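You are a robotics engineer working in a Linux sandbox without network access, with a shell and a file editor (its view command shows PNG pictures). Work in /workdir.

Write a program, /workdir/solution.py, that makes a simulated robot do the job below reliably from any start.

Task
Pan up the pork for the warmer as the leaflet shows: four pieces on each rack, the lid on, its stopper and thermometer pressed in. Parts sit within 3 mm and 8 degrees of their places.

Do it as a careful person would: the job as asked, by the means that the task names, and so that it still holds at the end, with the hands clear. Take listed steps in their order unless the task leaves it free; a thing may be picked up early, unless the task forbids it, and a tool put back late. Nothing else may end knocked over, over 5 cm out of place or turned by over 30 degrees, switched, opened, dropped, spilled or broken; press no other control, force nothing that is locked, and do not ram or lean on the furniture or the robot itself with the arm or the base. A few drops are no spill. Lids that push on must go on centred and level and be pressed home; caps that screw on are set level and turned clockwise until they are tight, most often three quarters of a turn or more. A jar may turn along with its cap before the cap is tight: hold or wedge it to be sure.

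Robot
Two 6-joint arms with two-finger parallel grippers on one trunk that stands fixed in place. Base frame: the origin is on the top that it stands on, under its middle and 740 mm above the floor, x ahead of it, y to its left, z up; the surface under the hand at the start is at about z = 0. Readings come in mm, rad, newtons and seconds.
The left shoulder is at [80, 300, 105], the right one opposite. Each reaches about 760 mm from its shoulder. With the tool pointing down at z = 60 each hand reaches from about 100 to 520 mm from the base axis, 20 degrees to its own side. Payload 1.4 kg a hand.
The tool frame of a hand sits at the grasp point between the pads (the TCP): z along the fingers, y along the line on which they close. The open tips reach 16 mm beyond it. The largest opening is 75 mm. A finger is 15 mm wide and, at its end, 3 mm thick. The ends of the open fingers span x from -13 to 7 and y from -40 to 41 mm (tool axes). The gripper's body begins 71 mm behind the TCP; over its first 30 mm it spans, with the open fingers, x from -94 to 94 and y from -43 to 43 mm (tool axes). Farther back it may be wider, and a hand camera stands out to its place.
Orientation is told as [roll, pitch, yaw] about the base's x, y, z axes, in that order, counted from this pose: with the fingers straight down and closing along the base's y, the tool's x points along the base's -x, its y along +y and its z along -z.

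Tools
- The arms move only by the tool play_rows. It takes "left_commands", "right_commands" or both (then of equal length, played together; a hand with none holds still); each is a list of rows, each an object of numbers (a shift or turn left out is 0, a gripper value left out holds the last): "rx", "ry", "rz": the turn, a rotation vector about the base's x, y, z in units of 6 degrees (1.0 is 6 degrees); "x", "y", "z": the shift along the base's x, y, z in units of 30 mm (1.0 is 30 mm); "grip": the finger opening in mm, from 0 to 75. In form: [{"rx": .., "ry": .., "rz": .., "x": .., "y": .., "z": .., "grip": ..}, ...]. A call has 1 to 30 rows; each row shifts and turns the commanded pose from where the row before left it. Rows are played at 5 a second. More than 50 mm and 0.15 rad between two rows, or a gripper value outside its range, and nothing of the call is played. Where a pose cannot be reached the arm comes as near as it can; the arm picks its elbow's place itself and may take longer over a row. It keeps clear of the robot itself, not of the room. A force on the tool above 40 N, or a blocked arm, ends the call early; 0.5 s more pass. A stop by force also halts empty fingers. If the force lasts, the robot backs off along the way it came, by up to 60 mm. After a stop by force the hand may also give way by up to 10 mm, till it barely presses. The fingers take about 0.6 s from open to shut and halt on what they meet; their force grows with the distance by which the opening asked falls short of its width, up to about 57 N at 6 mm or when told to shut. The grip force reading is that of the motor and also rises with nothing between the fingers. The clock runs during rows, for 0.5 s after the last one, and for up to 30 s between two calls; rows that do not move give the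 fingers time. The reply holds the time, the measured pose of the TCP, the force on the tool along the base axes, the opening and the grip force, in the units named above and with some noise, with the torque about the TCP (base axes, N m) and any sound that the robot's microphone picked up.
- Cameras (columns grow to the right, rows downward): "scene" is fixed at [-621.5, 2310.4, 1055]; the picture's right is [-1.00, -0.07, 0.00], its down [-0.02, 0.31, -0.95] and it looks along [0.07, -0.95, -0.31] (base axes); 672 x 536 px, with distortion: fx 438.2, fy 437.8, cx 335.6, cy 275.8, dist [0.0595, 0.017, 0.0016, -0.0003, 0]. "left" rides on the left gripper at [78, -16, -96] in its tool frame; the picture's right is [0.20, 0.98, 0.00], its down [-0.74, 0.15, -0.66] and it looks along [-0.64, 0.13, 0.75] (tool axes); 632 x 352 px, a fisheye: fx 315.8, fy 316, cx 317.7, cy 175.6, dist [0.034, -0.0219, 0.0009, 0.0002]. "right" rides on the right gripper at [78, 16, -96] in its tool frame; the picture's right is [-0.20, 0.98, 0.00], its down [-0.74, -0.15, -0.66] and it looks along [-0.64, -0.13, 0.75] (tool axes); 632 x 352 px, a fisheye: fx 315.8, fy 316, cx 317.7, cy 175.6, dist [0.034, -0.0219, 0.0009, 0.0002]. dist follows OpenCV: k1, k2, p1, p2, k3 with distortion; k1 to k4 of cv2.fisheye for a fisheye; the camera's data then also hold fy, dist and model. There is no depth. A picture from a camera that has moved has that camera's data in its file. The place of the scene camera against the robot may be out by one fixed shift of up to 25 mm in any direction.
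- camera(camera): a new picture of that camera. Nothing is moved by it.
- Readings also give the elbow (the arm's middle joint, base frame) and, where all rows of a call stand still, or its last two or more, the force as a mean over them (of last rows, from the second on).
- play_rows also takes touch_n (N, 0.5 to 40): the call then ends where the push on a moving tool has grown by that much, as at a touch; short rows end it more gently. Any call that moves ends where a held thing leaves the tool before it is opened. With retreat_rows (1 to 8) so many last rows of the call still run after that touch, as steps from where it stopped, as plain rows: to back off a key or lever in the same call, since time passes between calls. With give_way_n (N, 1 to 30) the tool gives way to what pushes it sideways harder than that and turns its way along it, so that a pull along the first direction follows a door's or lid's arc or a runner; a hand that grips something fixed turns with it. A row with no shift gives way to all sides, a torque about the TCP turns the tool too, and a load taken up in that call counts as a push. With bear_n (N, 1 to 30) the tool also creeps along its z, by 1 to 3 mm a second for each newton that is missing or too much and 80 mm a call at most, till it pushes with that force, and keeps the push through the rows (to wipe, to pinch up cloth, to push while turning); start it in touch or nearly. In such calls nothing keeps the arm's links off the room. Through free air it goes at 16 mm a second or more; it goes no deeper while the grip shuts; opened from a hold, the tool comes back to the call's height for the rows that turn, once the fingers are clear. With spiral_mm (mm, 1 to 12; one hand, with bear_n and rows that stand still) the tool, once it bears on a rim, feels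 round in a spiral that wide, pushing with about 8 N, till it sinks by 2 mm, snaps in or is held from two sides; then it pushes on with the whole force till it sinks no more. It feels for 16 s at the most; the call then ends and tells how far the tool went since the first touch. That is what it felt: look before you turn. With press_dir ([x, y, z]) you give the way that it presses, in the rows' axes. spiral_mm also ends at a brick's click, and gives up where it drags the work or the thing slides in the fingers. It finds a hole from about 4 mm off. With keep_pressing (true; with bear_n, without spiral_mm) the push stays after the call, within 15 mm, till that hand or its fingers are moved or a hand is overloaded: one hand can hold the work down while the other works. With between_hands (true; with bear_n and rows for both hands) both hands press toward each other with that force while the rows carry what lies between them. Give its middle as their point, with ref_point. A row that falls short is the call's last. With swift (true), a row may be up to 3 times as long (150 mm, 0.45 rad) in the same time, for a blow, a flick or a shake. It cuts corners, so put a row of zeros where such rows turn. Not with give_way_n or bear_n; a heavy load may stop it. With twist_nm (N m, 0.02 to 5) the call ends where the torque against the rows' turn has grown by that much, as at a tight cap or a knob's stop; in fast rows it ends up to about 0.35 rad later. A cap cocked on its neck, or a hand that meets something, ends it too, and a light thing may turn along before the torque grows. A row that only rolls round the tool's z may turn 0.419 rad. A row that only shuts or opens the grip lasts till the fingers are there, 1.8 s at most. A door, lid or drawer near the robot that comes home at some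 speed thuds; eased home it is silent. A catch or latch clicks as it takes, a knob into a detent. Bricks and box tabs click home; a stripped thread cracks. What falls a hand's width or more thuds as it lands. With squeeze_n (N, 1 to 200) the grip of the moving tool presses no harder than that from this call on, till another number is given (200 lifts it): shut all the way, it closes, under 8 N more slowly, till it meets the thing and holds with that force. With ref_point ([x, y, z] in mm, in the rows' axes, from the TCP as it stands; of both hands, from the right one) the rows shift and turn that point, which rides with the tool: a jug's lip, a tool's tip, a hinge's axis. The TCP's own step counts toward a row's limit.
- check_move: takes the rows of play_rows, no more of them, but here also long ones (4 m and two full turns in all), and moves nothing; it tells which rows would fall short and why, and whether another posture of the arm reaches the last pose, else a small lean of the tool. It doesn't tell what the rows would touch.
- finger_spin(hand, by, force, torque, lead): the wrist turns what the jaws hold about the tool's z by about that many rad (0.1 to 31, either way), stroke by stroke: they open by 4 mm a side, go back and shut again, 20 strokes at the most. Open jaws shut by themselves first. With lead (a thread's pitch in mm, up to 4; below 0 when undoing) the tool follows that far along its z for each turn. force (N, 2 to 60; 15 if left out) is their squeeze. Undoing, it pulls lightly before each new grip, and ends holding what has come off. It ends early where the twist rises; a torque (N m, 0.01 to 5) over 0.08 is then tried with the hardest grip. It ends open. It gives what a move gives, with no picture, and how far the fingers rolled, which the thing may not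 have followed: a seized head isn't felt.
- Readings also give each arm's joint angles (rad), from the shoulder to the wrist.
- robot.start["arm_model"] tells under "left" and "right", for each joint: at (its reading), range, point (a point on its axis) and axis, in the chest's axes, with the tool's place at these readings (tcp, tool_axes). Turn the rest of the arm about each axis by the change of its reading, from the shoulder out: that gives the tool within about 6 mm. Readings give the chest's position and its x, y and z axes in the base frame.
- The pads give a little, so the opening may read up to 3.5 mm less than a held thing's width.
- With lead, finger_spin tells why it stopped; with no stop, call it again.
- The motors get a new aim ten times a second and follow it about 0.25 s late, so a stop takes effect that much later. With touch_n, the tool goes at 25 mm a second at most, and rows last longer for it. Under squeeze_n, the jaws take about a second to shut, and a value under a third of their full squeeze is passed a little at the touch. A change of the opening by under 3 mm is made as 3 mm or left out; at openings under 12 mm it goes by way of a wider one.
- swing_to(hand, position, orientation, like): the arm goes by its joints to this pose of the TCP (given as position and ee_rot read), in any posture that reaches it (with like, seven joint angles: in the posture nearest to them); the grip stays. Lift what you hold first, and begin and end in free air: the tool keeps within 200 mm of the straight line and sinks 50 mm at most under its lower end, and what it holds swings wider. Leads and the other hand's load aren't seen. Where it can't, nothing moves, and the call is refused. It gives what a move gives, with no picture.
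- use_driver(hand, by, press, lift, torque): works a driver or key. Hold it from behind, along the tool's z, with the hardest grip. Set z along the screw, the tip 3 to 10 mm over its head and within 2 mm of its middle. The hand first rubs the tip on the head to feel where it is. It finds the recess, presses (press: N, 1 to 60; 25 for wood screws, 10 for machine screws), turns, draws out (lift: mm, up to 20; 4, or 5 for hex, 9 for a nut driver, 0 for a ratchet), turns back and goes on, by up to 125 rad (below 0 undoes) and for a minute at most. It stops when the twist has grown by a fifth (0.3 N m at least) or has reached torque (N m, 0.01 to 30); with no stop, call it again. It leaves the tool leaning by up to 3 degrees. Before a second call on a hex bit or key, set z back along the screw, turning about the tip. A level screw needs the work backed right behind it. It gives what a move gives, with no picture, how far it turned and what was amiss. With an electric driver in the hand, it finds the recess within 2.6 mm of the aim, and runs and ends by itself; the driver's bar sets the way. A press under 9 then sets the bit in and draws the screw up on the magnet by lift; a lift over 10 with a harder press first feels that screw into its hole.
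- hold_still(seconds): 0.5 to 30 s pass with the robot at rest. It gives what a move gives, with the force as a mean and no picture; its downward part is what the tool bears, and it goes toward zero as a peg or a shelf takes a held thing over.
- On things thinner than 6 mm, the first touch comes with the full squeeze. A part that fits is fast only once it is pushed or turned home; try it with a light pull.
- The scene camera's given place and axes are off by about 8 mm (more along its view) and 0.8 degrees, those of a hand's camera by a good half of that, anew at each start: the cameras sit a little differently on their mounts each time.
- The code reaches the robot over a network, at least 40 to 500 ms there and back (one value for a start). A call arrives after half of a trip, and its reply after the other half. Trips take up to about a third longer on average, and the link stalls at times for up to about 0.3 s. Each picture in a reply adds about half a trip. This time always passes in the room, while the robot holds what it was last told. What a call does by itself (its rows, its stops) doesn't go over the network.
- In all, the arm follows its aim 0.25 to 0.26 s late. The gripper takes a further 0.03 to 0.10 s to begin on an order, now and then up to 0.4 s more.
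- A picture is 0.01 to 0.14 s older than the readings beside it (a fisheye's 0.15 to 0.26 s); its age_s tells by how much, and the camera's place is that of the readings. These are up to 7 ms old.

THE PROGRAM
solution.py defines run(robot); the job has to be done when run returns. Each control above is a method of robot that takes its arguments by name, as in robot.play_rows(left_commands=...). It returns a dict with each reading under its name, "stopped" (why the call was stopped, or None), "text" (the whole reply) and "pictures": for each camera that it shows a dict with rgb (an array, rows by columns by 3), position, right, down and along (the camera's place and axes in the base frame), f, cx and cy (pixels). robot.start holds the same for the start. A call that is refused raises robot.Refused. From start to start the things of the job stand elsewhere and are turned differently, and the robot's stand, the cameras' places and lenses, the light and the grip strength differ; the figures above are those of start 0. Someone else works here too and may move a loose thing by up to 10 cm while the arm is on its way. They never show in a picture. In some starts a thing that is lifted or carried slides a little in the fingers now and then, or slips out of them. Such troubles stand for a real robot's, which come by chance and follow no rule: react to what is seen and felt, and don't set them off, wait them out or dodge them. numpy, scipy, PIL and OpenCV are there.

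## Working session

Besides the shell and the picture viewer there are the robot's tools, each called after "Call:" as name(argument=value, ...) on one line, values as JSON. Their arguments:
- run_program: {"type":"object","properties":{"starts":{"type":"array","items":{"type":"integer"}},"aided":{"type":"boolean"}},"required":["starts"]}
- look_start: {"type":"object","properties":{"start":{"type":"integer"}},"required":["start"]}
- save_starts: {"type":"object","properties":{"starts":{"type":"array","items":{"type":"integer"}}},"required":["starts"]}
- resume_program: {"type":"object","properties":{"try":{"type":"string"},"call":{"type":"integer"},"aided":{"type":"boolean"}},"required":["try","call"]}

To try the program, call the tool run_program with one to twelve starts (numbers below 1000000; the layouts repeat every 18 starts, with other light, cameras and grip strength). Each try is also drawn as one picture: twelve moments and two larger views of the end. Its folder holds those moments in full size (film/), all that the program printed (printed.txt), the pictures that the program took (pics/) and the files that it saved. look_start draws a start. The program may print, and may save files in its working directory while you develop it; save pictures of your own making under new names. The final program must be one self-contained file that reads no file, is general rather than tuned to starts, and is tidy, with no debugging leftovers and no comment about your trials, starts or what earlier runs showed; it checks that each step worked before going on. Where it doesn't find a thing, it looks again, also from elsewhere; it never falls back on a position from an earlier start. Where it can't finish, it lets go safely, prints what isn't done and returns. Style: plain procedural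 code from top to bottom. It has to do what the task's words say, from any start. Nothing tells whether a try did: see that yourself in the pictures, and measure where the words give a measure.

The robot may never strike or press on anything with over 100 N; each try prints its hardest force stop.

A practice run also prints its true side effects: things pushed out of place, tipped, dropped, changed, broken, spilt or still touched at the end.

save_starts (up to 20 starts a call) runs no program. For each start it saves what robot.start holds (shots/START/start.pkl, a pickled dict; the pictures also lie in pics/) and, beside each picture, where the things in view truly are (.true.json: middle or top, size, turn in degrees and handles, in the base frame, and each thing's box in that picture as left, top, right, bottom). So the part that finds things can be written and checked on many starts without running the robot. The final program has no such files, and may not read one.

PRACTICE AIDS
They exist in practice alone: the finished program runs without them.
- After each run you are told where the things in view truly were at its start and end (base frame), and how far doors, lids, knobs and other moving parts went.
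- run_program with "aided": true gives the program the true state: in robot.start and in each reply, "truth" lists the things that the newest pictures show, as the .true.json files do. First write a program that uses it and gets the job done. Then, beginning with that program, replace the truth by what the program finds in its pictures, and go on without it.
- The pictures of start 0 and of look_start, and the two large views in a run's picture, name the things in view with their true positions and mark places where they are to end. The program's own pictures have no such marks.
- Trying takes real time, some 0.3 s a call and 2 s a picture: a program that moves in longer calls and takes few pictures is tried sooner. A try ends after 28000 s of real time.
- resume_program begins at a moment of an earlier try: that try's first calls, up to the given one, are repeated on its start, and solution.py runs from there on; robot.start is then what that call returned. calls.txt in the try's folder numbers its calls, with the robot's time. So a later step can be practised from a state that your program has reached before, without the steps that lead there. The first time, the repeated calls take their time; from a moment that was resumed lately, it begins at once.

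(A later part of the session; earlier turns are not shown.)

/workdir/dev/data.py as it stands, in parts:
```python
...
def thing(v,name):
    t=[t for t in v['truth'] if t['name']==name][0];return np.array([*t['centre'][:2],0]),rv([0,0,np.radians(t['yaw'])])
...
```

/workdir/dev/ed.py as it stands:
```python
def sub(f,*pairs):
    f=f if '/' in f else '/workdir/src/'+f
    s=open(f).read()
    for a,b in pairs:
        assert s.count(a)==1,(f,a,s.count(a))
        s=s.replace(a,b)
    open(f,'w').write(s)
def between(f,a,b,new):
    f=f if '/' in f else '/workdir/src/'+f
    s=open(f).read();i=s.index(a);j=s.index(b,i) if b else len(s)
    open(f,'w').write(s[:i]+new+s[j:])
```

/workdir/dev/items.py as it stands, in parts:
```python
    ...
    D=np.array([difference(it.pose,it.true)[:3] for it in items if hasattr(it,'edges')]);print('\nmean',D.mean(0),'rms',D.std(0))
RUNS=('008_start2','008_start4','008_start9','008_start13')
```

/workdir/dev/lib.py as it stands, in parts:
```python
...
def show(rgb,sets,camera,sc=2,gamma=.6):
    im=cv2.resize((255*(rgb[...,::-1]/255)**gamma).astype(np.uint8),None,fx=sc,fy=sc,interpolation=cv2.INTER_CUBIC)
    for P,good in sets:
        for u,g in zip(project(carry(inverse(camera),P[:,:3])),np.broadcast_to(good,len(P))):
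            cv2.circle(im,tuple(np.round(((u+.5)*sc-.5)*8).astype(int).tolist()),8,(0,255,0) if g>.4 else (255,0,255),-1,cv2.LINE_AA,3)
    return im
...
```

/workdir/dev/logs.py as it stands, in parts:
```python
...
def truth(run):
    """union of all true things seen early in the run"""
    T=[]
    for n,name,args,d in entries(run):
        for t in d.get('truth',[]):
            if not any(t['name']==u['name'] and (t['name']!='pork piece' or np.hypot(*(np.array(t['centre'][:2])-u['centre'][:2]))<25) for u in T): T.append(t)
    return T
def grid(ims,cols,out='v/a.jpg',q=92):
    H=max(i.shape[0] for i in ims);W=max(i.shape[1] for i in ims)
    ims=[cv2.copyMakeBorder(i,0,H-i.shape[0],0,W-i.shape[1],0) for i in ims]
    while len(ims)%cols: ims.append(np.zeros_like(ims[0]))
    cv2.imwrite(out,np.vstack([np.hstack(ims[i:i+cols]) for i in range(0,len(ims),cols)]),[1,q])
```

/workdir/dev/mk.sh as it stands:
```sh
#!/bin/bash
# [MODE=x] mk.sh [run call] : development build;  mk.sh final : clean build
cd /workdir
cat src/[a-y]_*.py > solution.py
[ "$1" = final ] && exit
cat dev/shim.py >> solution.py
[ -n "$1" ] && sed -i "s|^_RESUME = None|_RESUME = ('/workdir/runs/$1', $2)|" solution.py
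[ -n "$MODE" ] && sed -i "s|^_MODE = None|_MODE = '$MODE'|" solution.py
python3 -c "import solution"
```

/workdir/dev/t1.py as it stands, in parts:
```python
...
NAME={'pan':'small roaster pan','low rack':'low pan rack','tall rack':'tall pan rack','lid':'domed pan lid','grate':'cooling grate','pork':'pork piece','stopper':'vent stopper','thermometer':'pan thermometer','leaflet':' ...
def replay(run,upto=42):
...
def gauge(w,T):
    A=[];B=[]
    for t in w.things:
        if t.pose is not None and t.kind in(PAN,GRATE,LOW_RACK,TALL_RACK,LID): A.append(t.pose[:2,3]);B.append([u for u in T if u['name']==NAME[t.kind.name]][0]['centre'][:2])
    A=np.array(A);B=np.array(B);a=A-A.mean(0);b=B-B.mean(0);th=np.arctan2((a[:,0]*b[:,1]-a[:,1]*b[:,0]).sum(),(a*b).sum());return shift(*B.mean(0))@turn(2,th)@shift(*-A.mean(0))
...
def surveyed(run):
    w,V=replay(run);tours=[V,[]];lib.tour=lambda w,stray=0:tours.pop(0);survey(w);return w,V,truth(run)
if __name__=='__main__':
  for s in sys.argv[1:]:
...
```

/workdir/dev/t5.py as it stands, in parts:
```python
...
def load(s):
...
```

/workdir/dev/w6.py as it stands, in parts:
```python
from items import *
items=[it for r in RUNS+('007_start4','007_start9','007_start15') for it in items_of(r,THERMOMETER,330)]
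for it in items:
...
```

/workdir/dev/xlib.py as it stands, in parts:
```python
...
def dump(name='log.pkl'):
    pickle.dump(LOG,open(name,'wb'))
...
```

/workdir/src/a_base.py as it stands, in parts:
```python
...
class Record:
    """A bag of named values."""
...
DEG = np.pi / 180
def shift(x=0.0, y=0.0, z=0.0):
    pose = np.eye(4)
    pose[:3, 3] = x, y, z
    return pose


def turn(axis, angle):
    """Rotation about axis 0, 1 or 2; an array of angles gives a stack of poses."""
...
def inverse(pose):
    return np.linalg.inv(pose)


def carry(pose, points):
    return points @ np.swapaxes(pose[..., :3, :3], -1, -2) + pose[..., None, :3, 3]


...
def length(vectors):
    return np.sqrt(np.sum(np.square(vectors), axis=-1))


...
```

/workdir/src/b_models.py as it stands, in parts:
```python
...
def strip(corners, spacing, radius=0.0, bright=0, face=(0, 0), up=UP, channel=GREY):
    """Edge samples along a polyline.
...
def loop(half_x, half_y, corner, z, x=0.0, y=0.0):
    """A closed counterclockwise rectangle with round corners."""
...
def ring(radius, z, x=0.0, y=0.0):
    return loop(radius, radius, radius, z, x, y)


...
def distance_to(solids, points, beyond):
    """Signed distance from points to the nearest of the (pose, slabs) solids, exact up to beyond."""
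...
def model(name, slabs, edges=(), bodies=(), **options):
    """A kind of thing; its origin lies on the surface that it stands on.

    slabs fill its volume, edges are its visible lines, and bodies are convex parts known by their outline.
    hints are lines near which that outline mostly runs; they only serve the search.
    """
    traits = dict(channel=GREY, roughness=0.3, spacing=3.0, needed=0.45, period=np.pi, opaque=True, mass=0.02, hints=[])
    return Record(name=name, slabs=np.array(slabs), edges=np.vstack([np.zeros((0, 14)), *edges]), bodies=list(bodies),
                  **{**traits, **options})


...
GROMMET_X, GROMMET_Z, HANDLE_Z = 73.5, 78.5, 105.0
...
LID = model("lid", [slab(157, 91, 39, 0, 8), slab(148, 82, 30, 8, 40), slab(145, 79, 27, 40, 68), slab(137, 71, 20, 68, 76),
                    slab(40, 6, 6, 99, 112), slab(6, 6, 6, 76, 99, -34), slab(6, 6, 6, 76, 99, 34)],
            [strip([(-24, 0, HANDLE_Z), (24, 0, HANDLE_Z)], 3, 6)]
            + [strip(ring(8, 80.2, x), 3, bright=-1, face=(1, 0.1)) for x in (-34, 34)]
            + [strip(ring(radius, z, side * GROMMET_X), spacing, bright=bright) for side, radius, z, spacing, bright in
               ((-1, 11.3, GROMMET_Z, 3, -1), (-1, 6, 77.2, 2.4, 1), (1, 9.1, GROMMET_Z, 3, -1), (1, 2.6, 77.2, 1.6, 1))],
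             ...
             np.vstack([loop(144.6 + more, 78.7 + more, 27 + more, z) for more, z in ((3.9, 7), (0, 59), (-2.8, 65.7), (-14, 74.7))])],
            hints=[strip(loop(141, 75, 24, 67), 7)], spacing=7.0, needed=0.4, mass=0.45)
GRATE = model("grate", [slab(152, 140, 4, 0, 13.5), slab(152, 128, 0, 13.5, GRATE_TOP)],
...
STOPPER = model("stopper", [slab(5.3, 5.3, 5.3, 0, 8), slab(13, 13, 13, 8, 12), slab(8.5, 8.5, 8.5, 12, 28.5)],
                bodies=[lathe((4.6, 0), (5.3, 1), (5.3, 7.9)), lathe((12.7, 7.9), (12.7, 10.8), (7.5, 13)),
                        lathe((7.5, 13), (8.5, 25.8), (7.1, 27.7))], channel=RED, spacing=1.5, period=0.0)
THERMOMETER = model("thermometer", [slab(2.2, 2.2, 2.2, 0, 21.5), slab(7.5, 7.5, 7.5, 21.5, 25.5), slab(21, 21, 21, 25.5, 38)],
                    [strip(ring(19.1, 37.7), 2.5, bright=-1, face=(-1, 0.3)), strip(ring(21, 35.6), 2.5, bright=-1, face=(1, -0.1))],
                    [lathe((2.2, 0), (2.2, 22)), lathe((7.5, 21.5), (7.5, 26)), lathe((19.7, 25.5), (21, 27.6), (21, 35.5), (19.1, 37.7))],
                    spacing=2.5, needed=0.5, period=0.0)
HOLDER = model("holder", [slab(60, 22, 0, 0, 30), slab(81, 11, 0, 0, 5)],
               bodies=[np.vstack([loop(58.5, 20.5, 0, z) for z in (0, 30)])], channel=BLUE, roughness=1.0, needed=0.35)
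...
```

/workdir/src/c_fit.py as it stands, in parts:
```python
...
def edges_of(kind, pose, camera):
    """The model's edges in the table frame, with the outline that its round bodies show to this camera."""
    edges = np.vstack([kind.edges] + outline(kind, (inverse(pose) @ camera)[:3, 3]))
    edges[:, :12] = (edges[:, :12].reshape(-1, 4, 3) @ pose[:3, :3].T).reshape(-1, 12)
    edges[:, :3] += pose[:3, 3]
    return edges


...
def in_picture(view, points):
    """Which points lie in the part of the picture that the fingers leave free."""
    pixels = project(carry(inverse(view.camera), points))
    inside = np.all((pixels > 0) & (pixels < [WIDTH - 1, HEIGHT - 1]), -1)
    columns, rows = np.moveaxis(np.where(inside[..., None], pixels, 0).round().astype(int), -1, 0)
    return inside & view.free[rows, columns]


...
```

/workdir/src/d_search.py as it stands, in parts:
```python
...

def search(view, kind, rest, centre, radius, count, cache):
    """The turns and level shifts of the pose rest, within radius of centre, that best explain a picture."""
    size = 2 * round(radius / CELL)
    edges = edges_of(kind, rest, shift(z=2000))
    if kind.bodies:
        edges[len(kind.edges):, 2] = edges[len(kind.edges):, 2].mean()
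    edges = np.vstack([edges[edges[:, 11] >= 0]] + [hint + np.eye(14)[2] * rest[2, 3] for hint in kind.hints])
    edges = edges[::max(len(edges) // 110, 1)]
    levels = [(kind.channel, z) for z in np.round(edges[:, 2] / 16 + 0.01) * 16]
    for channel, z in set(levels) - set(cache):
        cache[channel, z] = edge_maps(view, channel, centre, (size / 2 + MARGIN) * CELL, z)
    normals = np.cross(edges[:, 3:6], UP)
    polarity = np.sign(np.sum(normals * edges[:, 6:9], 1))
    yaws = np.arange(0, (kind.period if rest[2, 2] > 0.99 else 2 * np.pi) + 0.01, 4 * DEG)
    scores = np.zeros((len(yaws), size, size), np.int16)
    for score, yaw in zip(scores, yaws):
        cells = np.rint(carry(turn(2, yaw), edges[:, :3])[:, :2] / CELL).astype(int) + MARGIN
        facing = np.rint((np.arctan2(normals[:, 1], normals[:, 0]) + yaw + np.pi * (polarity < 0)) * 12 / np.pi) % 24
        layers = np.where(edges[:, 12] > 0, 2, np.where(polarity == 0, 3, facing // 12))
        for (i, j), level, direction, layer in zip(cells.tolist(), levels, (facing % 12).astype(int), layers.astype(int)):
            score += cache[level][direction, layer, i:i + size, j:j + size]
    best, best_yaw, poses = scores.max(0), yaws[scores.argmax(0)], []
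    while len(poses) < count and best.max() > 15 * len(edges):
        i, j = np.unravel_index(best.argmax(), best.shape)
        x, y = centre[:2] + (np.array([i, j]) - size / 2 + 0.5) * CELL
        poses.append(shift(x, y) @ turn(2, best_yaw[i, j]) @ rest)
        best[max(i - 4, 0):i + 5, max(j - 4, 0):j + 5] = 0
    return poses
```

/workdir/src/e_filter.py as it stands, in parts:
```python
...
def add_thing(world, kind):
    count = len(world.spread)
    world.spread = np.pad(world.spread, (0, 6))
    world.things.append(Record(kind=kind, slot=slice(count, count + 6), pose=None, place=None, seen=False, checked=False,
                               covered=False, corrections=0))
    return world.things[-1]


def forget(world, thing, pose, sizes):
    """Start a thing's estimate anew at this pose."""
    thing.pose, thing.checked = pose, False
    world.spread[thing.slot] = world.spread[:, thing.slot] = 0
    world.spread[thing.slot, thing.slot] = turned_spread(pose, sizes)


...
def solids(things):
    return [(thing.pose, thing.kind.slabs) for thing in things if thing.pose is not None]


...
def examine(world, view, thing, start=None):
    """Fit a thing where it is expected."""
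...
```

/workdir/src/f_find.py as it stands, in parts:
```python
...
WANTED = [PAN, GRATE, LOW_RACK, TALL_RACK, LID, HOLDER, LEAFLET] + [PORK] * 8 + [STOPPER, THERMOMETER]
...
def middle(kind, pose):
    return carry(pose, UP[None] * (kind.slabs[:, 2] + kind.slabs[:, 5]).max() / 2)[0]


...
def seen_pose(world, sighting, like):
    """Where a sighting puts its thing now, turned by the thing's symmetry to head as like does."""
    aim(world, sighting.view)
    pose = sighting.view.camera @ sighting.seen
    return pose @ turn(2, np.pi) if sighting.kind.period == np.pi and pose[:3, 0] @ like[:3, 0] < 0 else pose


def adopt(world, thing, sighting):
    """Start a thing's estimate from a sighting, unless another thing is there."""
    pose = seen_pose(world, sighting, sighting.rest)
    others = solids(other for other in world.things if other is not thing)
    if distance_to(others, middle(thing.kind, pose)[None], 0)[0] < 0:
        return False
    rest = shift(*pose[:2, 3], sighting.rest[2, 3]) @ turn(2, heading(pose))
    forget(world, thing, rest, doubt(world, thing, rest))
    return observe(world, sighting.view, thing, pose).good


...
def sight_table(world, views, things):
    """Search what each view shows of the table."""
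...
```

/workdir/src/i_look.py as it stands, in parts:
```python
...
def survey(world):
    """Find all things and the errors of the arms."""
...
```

```bash
cd /workdir; cat dev/lib.py | head -120; cat dev/z.py dev/v.py dev/r.py
```

```text
import glob as _g
for _f in sorted(_g.glob('/workdir/src/[a-y]_*.py')): exec(compile(open(_f).read(),_f,'exec'))
from logs import *
def show(rgb,sets,camera,sc=2,gamma=.6):
    im=cv2.resize((255*(rgb[...,::-1]/255)**gamma).astype(np.uint8),None,fx=sc,fy=sc,interpolation=cv2.INTER_CUBIC)
    for P,good in sets:
        for u,g in zip(project(carry(inverse(camera),P[:,:3])),np.broadcast_to(good,len(P))):
            cv2.circle(im,tuple(np.round(((u+.5)*sc-.5)*8).astype(int).tolist()),8,(0,255,0) if g>.4 else (255,0,255),-1,cv2.LINE_AA,3)
    return im
def grey(rgb): return cv2.GaussianBlur(np.log(rgb.astype(np.float32).mean(2)+12),(0,0),.7)
def bundle(items,build,G,sig,iters=(2.,1.5,1.,.8,.7),prior=None,verbose=True):
    """items: records with view,pose,spread,key; refine shape parameters G with a free pose per item"""
    keys=[k for k in G if sig.get(k,sig.get('*'))];G=dict(G);G0=dict(G);S=np.array([sig.get(k,sig.get('*')) for k in keys])
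    for it in items: it.pose0=it.pose.copy()
    for width in iters:
        H=np.diag(1/S**2.);g=-np.array([G[k]-G0[k] for k in keys])/S**2.;back=[];sc=[];cache={}
        for it in items:
            if it.key not in cache:
                E0=build(G,it.key);D=[]
                for k in keys:
                    E=build({**G,k:G[k]+1e-3},it.key);D.append((E[:,:3]-E0[:,:3])/1e-3 if len(E)==len(E0) else E0[:,:3]*0)
                cache[it.key]=E0,np.array(D)
            E0,D=cache[it.key];E=edges_of(Record(edges=E0,bodies=[]),it.pose,it.view.camera);seen=in_sight(it.view,E,getattr(it,'screens',()))
            if seen.sum()<12: continue
            st,J=profiles(it.view,E[seen],it.pose[:3,3],np.ceil(3*width));off,wt=peaks(st)
            b=wt*np.exp(-.5*(off/width)**2);tot=b.sum(1);tr=tot/(tot+.15);y=(b*off).sum(1)/(tot+1e-9);it.edges=E[seen];it.found=b.max(1);it.seen=seen;sc.append(it.found.mean())
            K=np.einsum('kni,ni->nk',D[:,seen]@it.pose[:3,:3].T,J[:,:3]);F=np.linalg.inv(it.spread)
            A=np.linalg.inv(F+J.T@(J*tr[:,None]));B=J.T@(K*tr[:,None]);a=J.T@(tr*y)-F@difference(it.pose,it.pose0)
            H+=K.T@(K*tr[:,None])-B.T@A@B;g+=K.T@(tr*y)-B.T@A@a;back.append((it,A,B,a))
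        d=np.linalg.solve(H,g)*1.3
        for k,v in zip(keys,d): G[k]+=v
        for it,A,B,a in back: it.pose=nudge(it.pose,A@(a*1.3-B@d))
        if verbose: print(width,np.mean(sc).round(3),end='; ')
    print({k:round(float(G[k]),2) for k in G});return G
# zoomed crops round a point of a thing: z.py kind x,y,z size_mm run call ...
import sys; sys.path.insert(0,'dev')
from snap import *
from snap import _KINDS
k=_KINDS[sys.argv[1].replace('_',' ')];pt=np.array([eval(sys.argv[2])],float);size=float(sys.argv[3]);ims=[]
for a in sys.argv[4:]:
    if 'start' in a: run=a;continue
    w,arm,rgb,T=snap(run,int(a));v=take_view(w,arm);P=carry(inverse(v.camera)@one(w,k).pose,pt);c=project(P)[0];n=int(size*316/length(P[0]))
    im=cv2.resize(cv2.getRectSubPix(rgb[...,::-1].copy(),(n,n),tuple(map(float,c))),(470,470),interpolation=cv2.INTER_CUBIC)
    ims.append(label((255*(im[::-1,::-1]/255)**.65).astype(np.uint8).copy(),run[-2:]+':'+a))
grid(ims,4)
import sys; sys.path.insert(0,'dev')
from snap import *
ims=[];sc=1
for a in sys.argv[1:]:
    if 'start' in a: run=a;continue
    if a[0]=='x': sc=float(a[1:]);continue
    im=cv2.imread(snaps(run)[int(a)][2]);im=cv2.resize((255*(im/255)**.65).astype(np.uint8),None,fx=sc,fy=sc,interpolation=cv2.INTER_CUBIC);ims.append(label(im,run[-2:]+':'+a))
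grid(ims,int(1900//ims[0].shape[1]))
import sys; sys.path.insert(0,'dev')
from logs import *
L=entries('runs/'+sys.argv[1]); a,b=int(sys.argv[2]),int(sys.argv[3])
for n,name,args,d in L:
    if a<=n<=b:
        h='left' if 'left_commands' in args or args.get('camera')=='left' else 'right'
        rows=args.get(h+'_commands',[])
        tot=np.sum([[r.get(k,0) for k in 'xyz'] for r in rows],0)*30 if rows else ''
        print(n,name,h,len(rows),tot,{k:v for k,v in args.items() if 'commands' not in k},d.get(h+'_position',''),d.get(h+'_wrist_force',''),d.get(h+'_grip_width',''),d.get(h+'_grip_force',''), d.get(h+'_joint angles','') if len(sys.argv)>4 else '')
        t=[l for l in d.get('text','').split('\n') if not l.startswith(('left_','right_','chest','clock','left joints','right joints')) and l.strip()]
        if t and name!='camera': print('    ',t)
```

```bash
cd /workdir; cat > dev/t8.py <<'E'
# why is a kind missed: fit at the true pose in each survey view, and what the search gives
import sys; sys.path.insert(0,'dev')
from t1 import *
kind={k.name:k for k in WANTED}[sys.argv[1]]
for s in sys.argv[2:]:
    w,V,T=surveyed(f'runs/006_start{s}' if 'start' not in s else 'runs/'+s);G=gauge(w,T);u=[u for u in T if u['name']==NAME[kind.name]][0];t=[t for t in w.things if t.kind is kind][0]
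    print(s,u['centre'],u['yaw'],u['foot_top_z'],t.pose is not None)
    P=inverse(G)@shift(*u['centre'][:2],u['foot_top_z'][0])@turn(2,u['yaw']*DEG);ims=[]
    for v in V:
        t.pose=None
        if length(v.camera[:3,3]-P[:3,3])>700: continue
        ss=sight_table(w,[v],[t])
        forget(w,t,P,[3,3,1,.01,.01,.03]);f=examine(w,v,t)
        if f.share>.1 or ss:
            print(v.n,'d %.0f share %.2f score %.2f sur %.0f'%(length(v.camera[:3,3]-P[:3,3]),f.share,f.score,f.surprise),[((seen_pose(w,x,P)-P)[:3,3].round().tolist(),round(x.quality,2)) for x in ss])
            if f.share>.1: ims.append(show(v.rgb,[(f.edges,f.found)],v.camera,1))
    from snap import grid
    grid(ims[:9],3)
E
OMP_NUM_THREADS=1 python3 dev/t8.py lid 3 5
```

```text
3 [549.0, 248.0, 57.0] -86.0 [0.0, 113.0] False
16 d 558 share 0.19 score 0.74 sur 0 []
19 d 602 share 0.77 score 0.79 sur 1 [([1.0, 1.0, -1.0], np.float64(0.47))]
22 d 697 share 0.72 score 0.46 sur 3 []
38 d 671 share 0.56 score 0.64 sur 3 []
41 d 507 share 0.90 score 0.69 sur 1 []
44 d 525 share 0.71 score 0.69 sur 1 []
47 d 505 share 0.12 score 0.78 sur 0 []
53 d 475 share 0.48 score 0.38 sur 1 []
56 d 538 share 0.83 score 0.69 sur 0 []
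59 d 495 share 0.84 score 0.70 sur 2 []
5 [542.0, 253.0, 57.0] -90.0 [0.0, 113.0] False
16 d 559 share 0.20 score 0.66 sur 1 []
19 d 606 share 0.80 score 0.71 sur 1 [([1.0, 1.0, 1.0], np.float64(0.44))]
22 d 700 share 0.79 score 0.40 sur 2 []
35 d 639 share 0.29 score 0.78 sur 0 []
38 d 695 share 0.62 score 0.71 sur 5 []
41 d 503 share 0.88 score 0.62 sur 1 []
44 d 530 share 0.76 score 0.64 sur 1 []
53 d 475 share 0.55 score 0.38 sur 1 []
56 d 534 share 0.87 score 0.76 sur 1 [([0.0, 0.0, -1.0], np.float64(0.39))]
59 d 504 share 0.58 score 0.69 sur 6 []
```

View /workdir/v/a.jpg

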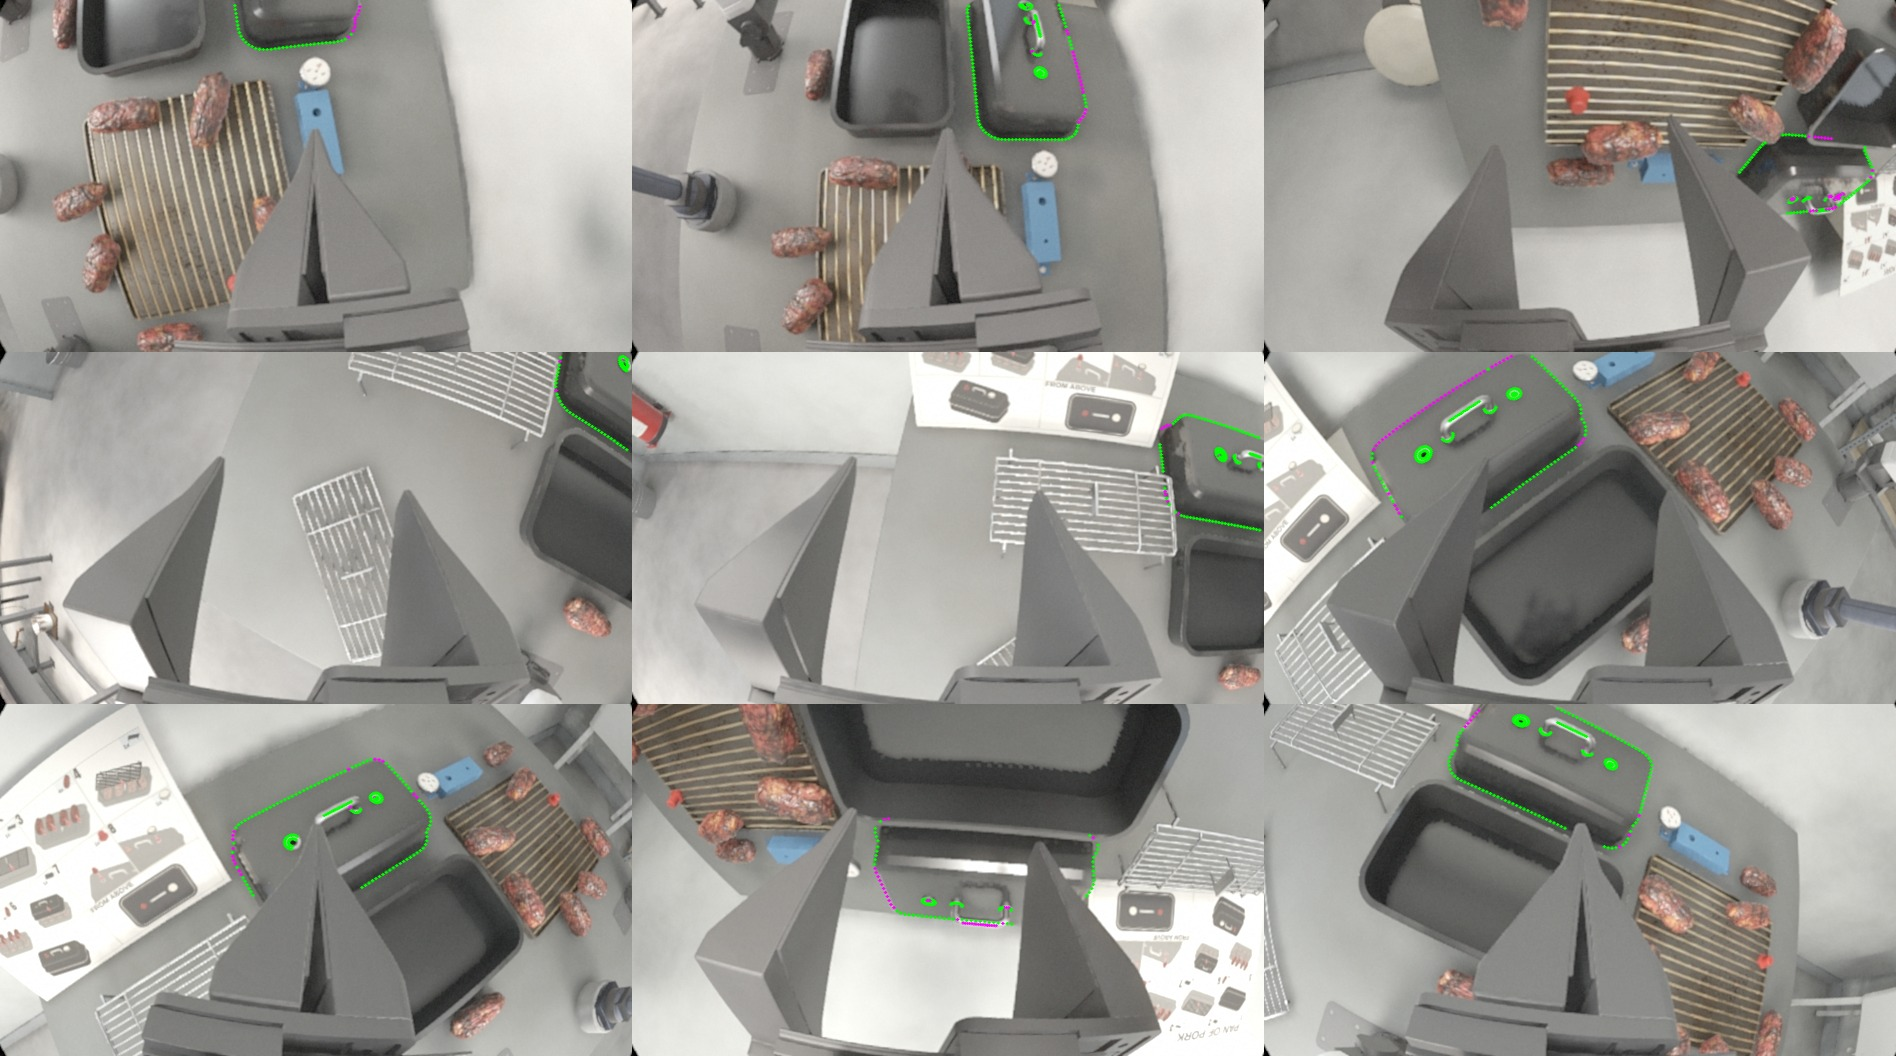

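```bash
cd /workdir; cat > dev/t9.py <<'E'
# search hit rates for a kind with the calibrated worlds
import sys,os; sys.path.insert(0,'dev')
from t1 import *
import lib
RUNS=[f'006_start{s}' for s in (0,1,2,3,5,6,7,9,12,14,16,17)]+['007_start15','008_start13','008_start4']
def prepared(run):
    f=f'/tmp/prep_{run}.pkl'
    w,V=replay('runs/'+run);T=truth('runs/'+run)
    if not os.path.exists(f):
        tours=[V,[]];lib.tour=lambda w,stray=0:tours.pop(0);survey(w)
        pickle.dump(({h:a.errors for h,a in w.arms.items()},[t.pose for t in w.things],w.spread),open(f,'wb'))
        return w,V,T
    E,P,S=pickle.load(open(f,'rb'))
    for k,p in zip(WANTED,P): add_thing(w,k).pose=p
    w.spread=S
    for h in E: w.arms[h].errors=E[h]
    return w,V,T
def hits(kinds,runs=RUNS):
  out={k:[] for k in kinds}
  for run in runs:
    w,V,T=prepared(run);G=gauge(w,T)
    for name,kind in kinds.items():
        u=[u for u in T if u['name']==NAME[kind.name]][0];t=[t for t in w.things if t.kind.name==kind.name][0];old=t.pose;t.kind=kind
        c=carry(inverse(G),np.array([u['centre']]))[0];n=bad=0
        t.pose=None
        for v in V:
            if length(v.camera[:3,3]-c)>700 or not in_picture(Record(camera=v.camera,free=v.free|True),c[None])[0]: continue
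            ss=sight_table(w,[v],[t]);ok=[length(middle(kind,seen_pose(w,x,shift()))-c)<15 for x in ss];n+=any(ok);bad+=len(ok)-sum(ok)
        out[name].append(f'{n}/{bad}');t.pose=old;t.kind=[k for k in WANTED if k.name==kind.name][0]
  for k in out: print(k,' '.join(out[k]),sum(int(x.split('/')[0]) for x in out[k]))
if __name__=='__main__':
    for r in RUNS[int(sys.argv[1])::2]: prepared(r)
E
(OMP_NUM_THREADS=1 python3 dev/t9.py 0 & OMP_NUM_THREADS=1 python3 dev/t9.py 1; wait); ls /tmp/prep*
```

```text
/tmp/prep_006_start0.pkl
/tmp/prep_006_start1.pkl
/tmp/prep_006_start12.pkl
/tmp/prep_006_start14.pkl
/tmp/prep_006_start16.pkl
/tmp/prep_006_start17.pkl
/tmp/prep_006_start2.pkl
/tmp/prep_006_start3.pkl
/tmp/prep_006_start5.pkl
/tmp/prep_006_start6.pkl
/tmp/prep_006_start7.pkl
/tmp/prep_006_start9.pkl
/tmp/prep_007_start15.pkl
/tmp/prep_008_start13.pkl
/tmp/prep_008_start4.pkl
```

```bash
cd /workdir; python3 - <<'E'
import sys; sys.path.insert(0,'dev')
from ed import *
sub('d_search.py',("""    edges = edges_of(kind, rest, shift(z=2000))
    if kind.bodies:
        edges[len(kind.edges):, 2] = edges[len(kind.edges):, 2].mean()
    edges = np.vstack([edges[edges[:, 11] >= 0]] + [hint + np.eye(14)[2] * rest[2, 3] for hint in kind.hints])
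    edges = edges[::max(len(edges) // 110, 1)]
""","""    edges = template(kind, rest)
"""),("""def search(view""",'''def template(kind, rest):
    """About a hundred edge samples that show from anywhere above a thing."""
    if kind.sketch and rest[2, 2] > 0.99:
        return np.vstack(kind.sketch) + np.eye(14)[2] * rest[2, 3]
    edges = edges_of(kind, rest, shift(z=2000))
    if kind.bodies:
        edges[len(kind.edges):, 2] = edges[len(kind.edges):, 2].mean()
    edges = edges[edges[:, 11] >= 0]
    return edges[::max(len(edges) // 110, 1)]


def search(view'''),("""        poses.append(shift(x, y) @ turn(2, best_yaw[i, j]) @ rest)
""","""        poses.append(shift(x, y) @ turn(2, best_yaw[i, j]) @ rest)
"""),("""    return poses
""","""    return poses + [pose @ turn(2, np.pi) for pose in poses if kind is LID]
"""))
sub('b_models.py',("hints are lines near which that outline mostly runs; they only serve the search.","sketch, if given, stands in for both in the search."),("hints=[])","sketch=[])"),("hints=[strip(loop(141, 75, 24, 67), 7)]","sketch=[strip(loop(141, 75, 24, 67), 7)]"))
E
cat > dev/t10.py <<'E'
import sys; sys.path.insert(0,'dev')
from t9 import *
import copy
def var(k,**a):
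    r=Record(**vars(k));vars(r).update(a);return r
fl=lambda s:strip(loop(157,91.2,39.5,5.5),s);sh=lambda s:strip(loop(139.5,73.6,23,70.7),s);sh2=lambda s:strip(loop(142,76,24,66),s);bar=lambda s:strip([(-30,0,105),(30,0,105)],s,6)
gr=lambda s,r=10:[strip(ring(r,78.5,x),s,bright=-1) for x in(-73.5,73.5)]
V={'A':[fl(14),sh(14),bar(3)]+gr(5),'B':[fl(12),bar(3)]+gr(4),'C':[fl(16),sh2(24),bar(2)]+gr(3)}
T={'now':THERMOMETER,'ring':var(THERMOMETER,sketch=[strip(ring(19.5,38),2.5,bright=-1)])}
if sys.argv[1]=='0':
  for k in V:
    LID.sketch=V[k];hits({k:LID})
else:
  hits({'now':THERMOMETER});THERMOMETER.sketch=[strip(ring(19.5,38),2.5,bright=-1)];hits({'ring':THERMOMETER});hits({'stopper':STOPPER})
E
(OMP_NUM_THREADS=1 python3 dev/t10.py 0 & OMP_NUM_THREADS=1 python3 dev/t10.py 1; wait)
```

```text
now 8/1 8/0 7/0 7/2 7/0 6/1 4/0 4/1 4/2 5/3 5/2 4/3 5/1 8/0 5/2 87
ring 7/1 8/0 7/0 7/2 7/0 6/1 4/0 4/1 4/2 5/3 5/2 4/2 5/1 8/0 5/2 86
stopper 4/1 0/7 4/5 10/0 4/1 0/10 1/9 2/9 2/7 0/9 1/8 2/4 6/2 4/1 0/9 40
A 4/0 5/0 6/0 4/0 3/0 5/0 6/0 9/0 5/0 6/0 5/0 8/0 5/0 7/0 4/0 82
B 4/0 5/0 5/0 4/0 3/0 6/0 6/0 9/0 5/0 6/0 6/0 7/0 6/0 7/0 4/0 83
C 4/0 5/0 6/0 4/0 4/0 5/0 7/0 8/0 5/0 6/0 6/0 8/0 5/0 8/0 5/0 86
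```

```bash
cd /workdir; python3 - <<'E'
import sys; sys.path.insert(0,'dev')
from ed import *
sub('b_models.py',("""            sketch=[strip(loop(141, 75, 24, 67), 7)], spacing=7.0, needed=0.4, mass=0.45)""","""            sketch=[strip(loop(157, 91.2, 39.5, 5.5), 16), strip(loop(142, 76, 24, 66), 24), strip([(-30, 0, HANDLE_Z), (30, 0, HANDLE_Z)], 2, 6)]
            + [strip(ring(10, GROMMET_Z, x), 3, bright=-1) for x in (-GROMMET_X, GROMMET_X)], spacing=7.0, needed=0.4, mass=0.45)"""))
E
OMP_NUM_THREADS=1 python3 dev/t8.py thermometer 0; python3 - <<'E'
import json,glob
for s in range(18):
    T={}
    for f in glob.glob(f'/workdir/shots/{s}/pics/*.true.json'):
        d=json.load(open(f))
        for u in (d if isinstance(d,list) else d.get('things',[])):
            if u['name'] in('pan thermometer','vent stopper'): T[u['name']]=u
    print(s,[(u['name'][-6:],u['centre'],u.get('tilt'),u.get('foot_top_z')) for u in T.values()])
E
```

```text
0 [537.0, -70.0, 23.0] -90.0 [4.0, 43.0] False
10 d 516 share 0.83 score 0.75 sur 1 [([2.0, 2.0, 0.0], np.float64(0.72))]
13 d 590 share 0.89 score 0.71 sur 0 [([0.0, 0.0, 1.0], np.float64(0.69))]
16 d 438 share 0.57 score 0.59 sur 0 [([2.0, 0.0, -4.0], np.float64(0.44))]
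19 d 470 share 0.68 score 0.51 sur 1 [([-3.0, 0.0, 11.0], np.float64(0.55))]
22 d 505 share 0.48 score 0.61 sur 1 []
25 d 533 share 0.97 score 0.65 sur 2 [([-1.0, -5.0, 4.0], np.float64(0.65))]
44 d 675 share 0.15 score 0.99 sur 0 [([3.0, -17.0, -13.0], np.float64(0.74))]
47 d 461 share 0.00 score 0.00 sur 0 [([2.0, -1.0, -4.0], np.float64(0.5))]
50 d 500 share 0.16 score 0.87 sur 0 []
53 d 574 share 0.30 score 0.52 sur 1 []
56 d 605 share 0.41 score 0.96 sur 0 [([12.0, -12.0, -12.0], np.float64(0.65))]
0 [('topper', [394.0, -203.0, 33.0], 0, [18.0, 47.0]), ('ometer', [537.0, -70.0, 23.0], 0, [4.0, 43.0])]
1 [('topper', [507.0, -172.0, 15.0], 0, [0.0, 29.0]), ('ometer', [572.0, 112.0, 19.0], 0, [0.0, 39.0])]
2 [('topper', [516.0, 34.0, 15.0], 0, [0.0, 29.0]), ('ometer', [569.0, -146.0, 19.0], 0, [0.0, 39.0])]
3 [('topper', [411.0, 36.0, 33.0], 0, [18.0, 47.0]), ('ometer', [719.0, -25.0, 19.0], 0, [0.0, 39.0])]
4 [('topper', [612.0, 28.0, 15.0], 0, [0.0, 29.0]), ('ometer', [660.0, -154.0, 19.0], 0, [0.0, 39.0])]
5 [('topper', [379.0, -218.0, 33.0], 0, [18.0, 47.0]), ('ometer', [544.0, 45.0, 19.0], 0, [0.0, 39.0])]
6 [('topper', [605.0, -57.0, 15.0], 0, [0.0, 29.0]), ('ometer', [613.0, 30.0, 19.0], 0, [0.0, 39.0])]
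7 [('topper', [588.0, -56.0, 15.0], 0, [0.0, 29.0]), ('ometer', [327.0, -293.0, 19.0], 0, [0.0, 39.0])]
8 [('topper', [597.0, -90.0, 15.0], 0, [0.0, 29.0]), ('ometer', [573.0, -183.0, 19.0], 0, [0.0, 39.0])]
9 [('topper', [418.0, 113.0, 15.0], 0, [0.0, 29.0]), ('ometer', [555.0, -314.0, 19.0], 0, [0.0, 39.0])]
10 [('topper', [630.0, -116.0, 15.0], 0, [0.0, 29.0]), ('ometer', [616.0, -177.0, 19.0], 0, [0.0, 39.0])]
11 [('topper', [359.0, -217.0, 15.0], 0, [0.0, 29.0]), ('ometer', [605.0, -285.0, 19.0], 0, [0.0, 39.0])]
12 [('topper', [576.0, 15.0, 15.0], 0, [0.0, 29.0]), ('ometer', [614.0, -78.0, 19.0], 0, [0.0, 39.0])]
13 [('topper', [395.0, -304.0, 33.0], 0, [18.0, 47.0]), ('ometer', [654.0, -22.0, 19.0], 0, [0.0, 39.0])]
14 [('topper', [580.0, -30.0, 15.0], 0, [0.0, 29.0]), ('ometer', [487.0, -18.0, 26.0], 0, [7.0, 46.0])]
15 [('topper', [322.0, -193.0, 33.0], 0, [18.0, 47.0]), ('ometer', [537.0, -70.0, 23.0], 0, [4.0, 43.0])]
16 [('topper', [634.0, -79.0, 15.0], 0, [0.0, 29.0]), ('ometer', [618.0, 14.0, 19.0], 0, [0.0, 39.0])]
17 [('ometer', [673.0, -174.0, 19.0], 0, [0.0, 39.0])]
```

```bash
cd /workdir; python3 - <<'E'
import sys; sys.path.insert(0,'dev')
from ed import *
sub('f_find.py',("others = solids(other for other in world.things if other is not thing)\n    if distance_to(others, middle","others = solids(other for other in world.things if other is not thing and other.kind is not HOLDER)\n    if distance_to(others, middle"))
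E
(OMP_NUM_THREADS=1 python3 dev/t1.py 0 1 2 3 5 6 007_start15 & OMP_NUM_THREADS=1 python3 dev/t1.py 7 9 12 14 16 17 008_start13; wait)
```

```text
0 42 
7 43 
1 42 
9 41  pork [-3.2  0.8 -0.4] 2.5 t0/0 |
2 42  pork [ 3.2 -0.  -0.7] -0.1 t0/1 |
12 42 
14 39 
3 40 
5 40 
16 42 
6 40  pork [ 0.8  1.3 -3. ] 1.3 t12/2 | pork [ 0.  -3.8  2. ] -1.1 t124/1 |
17 42  pork [-0.9  0.  -4. ] 1.3 t17/12 |
007_start15 43  pork [-1.5 -1.2  0.2] -0.5 t0/7 |
pork rms [1.14 0.91 0.83 1.1  1.84]
008_start13 42 
pork rms [1.32 0.96 0.74 1.16 0.92]
```

```bash
cd /workdir; dev/mk.sh
```

```text
(no output)
```

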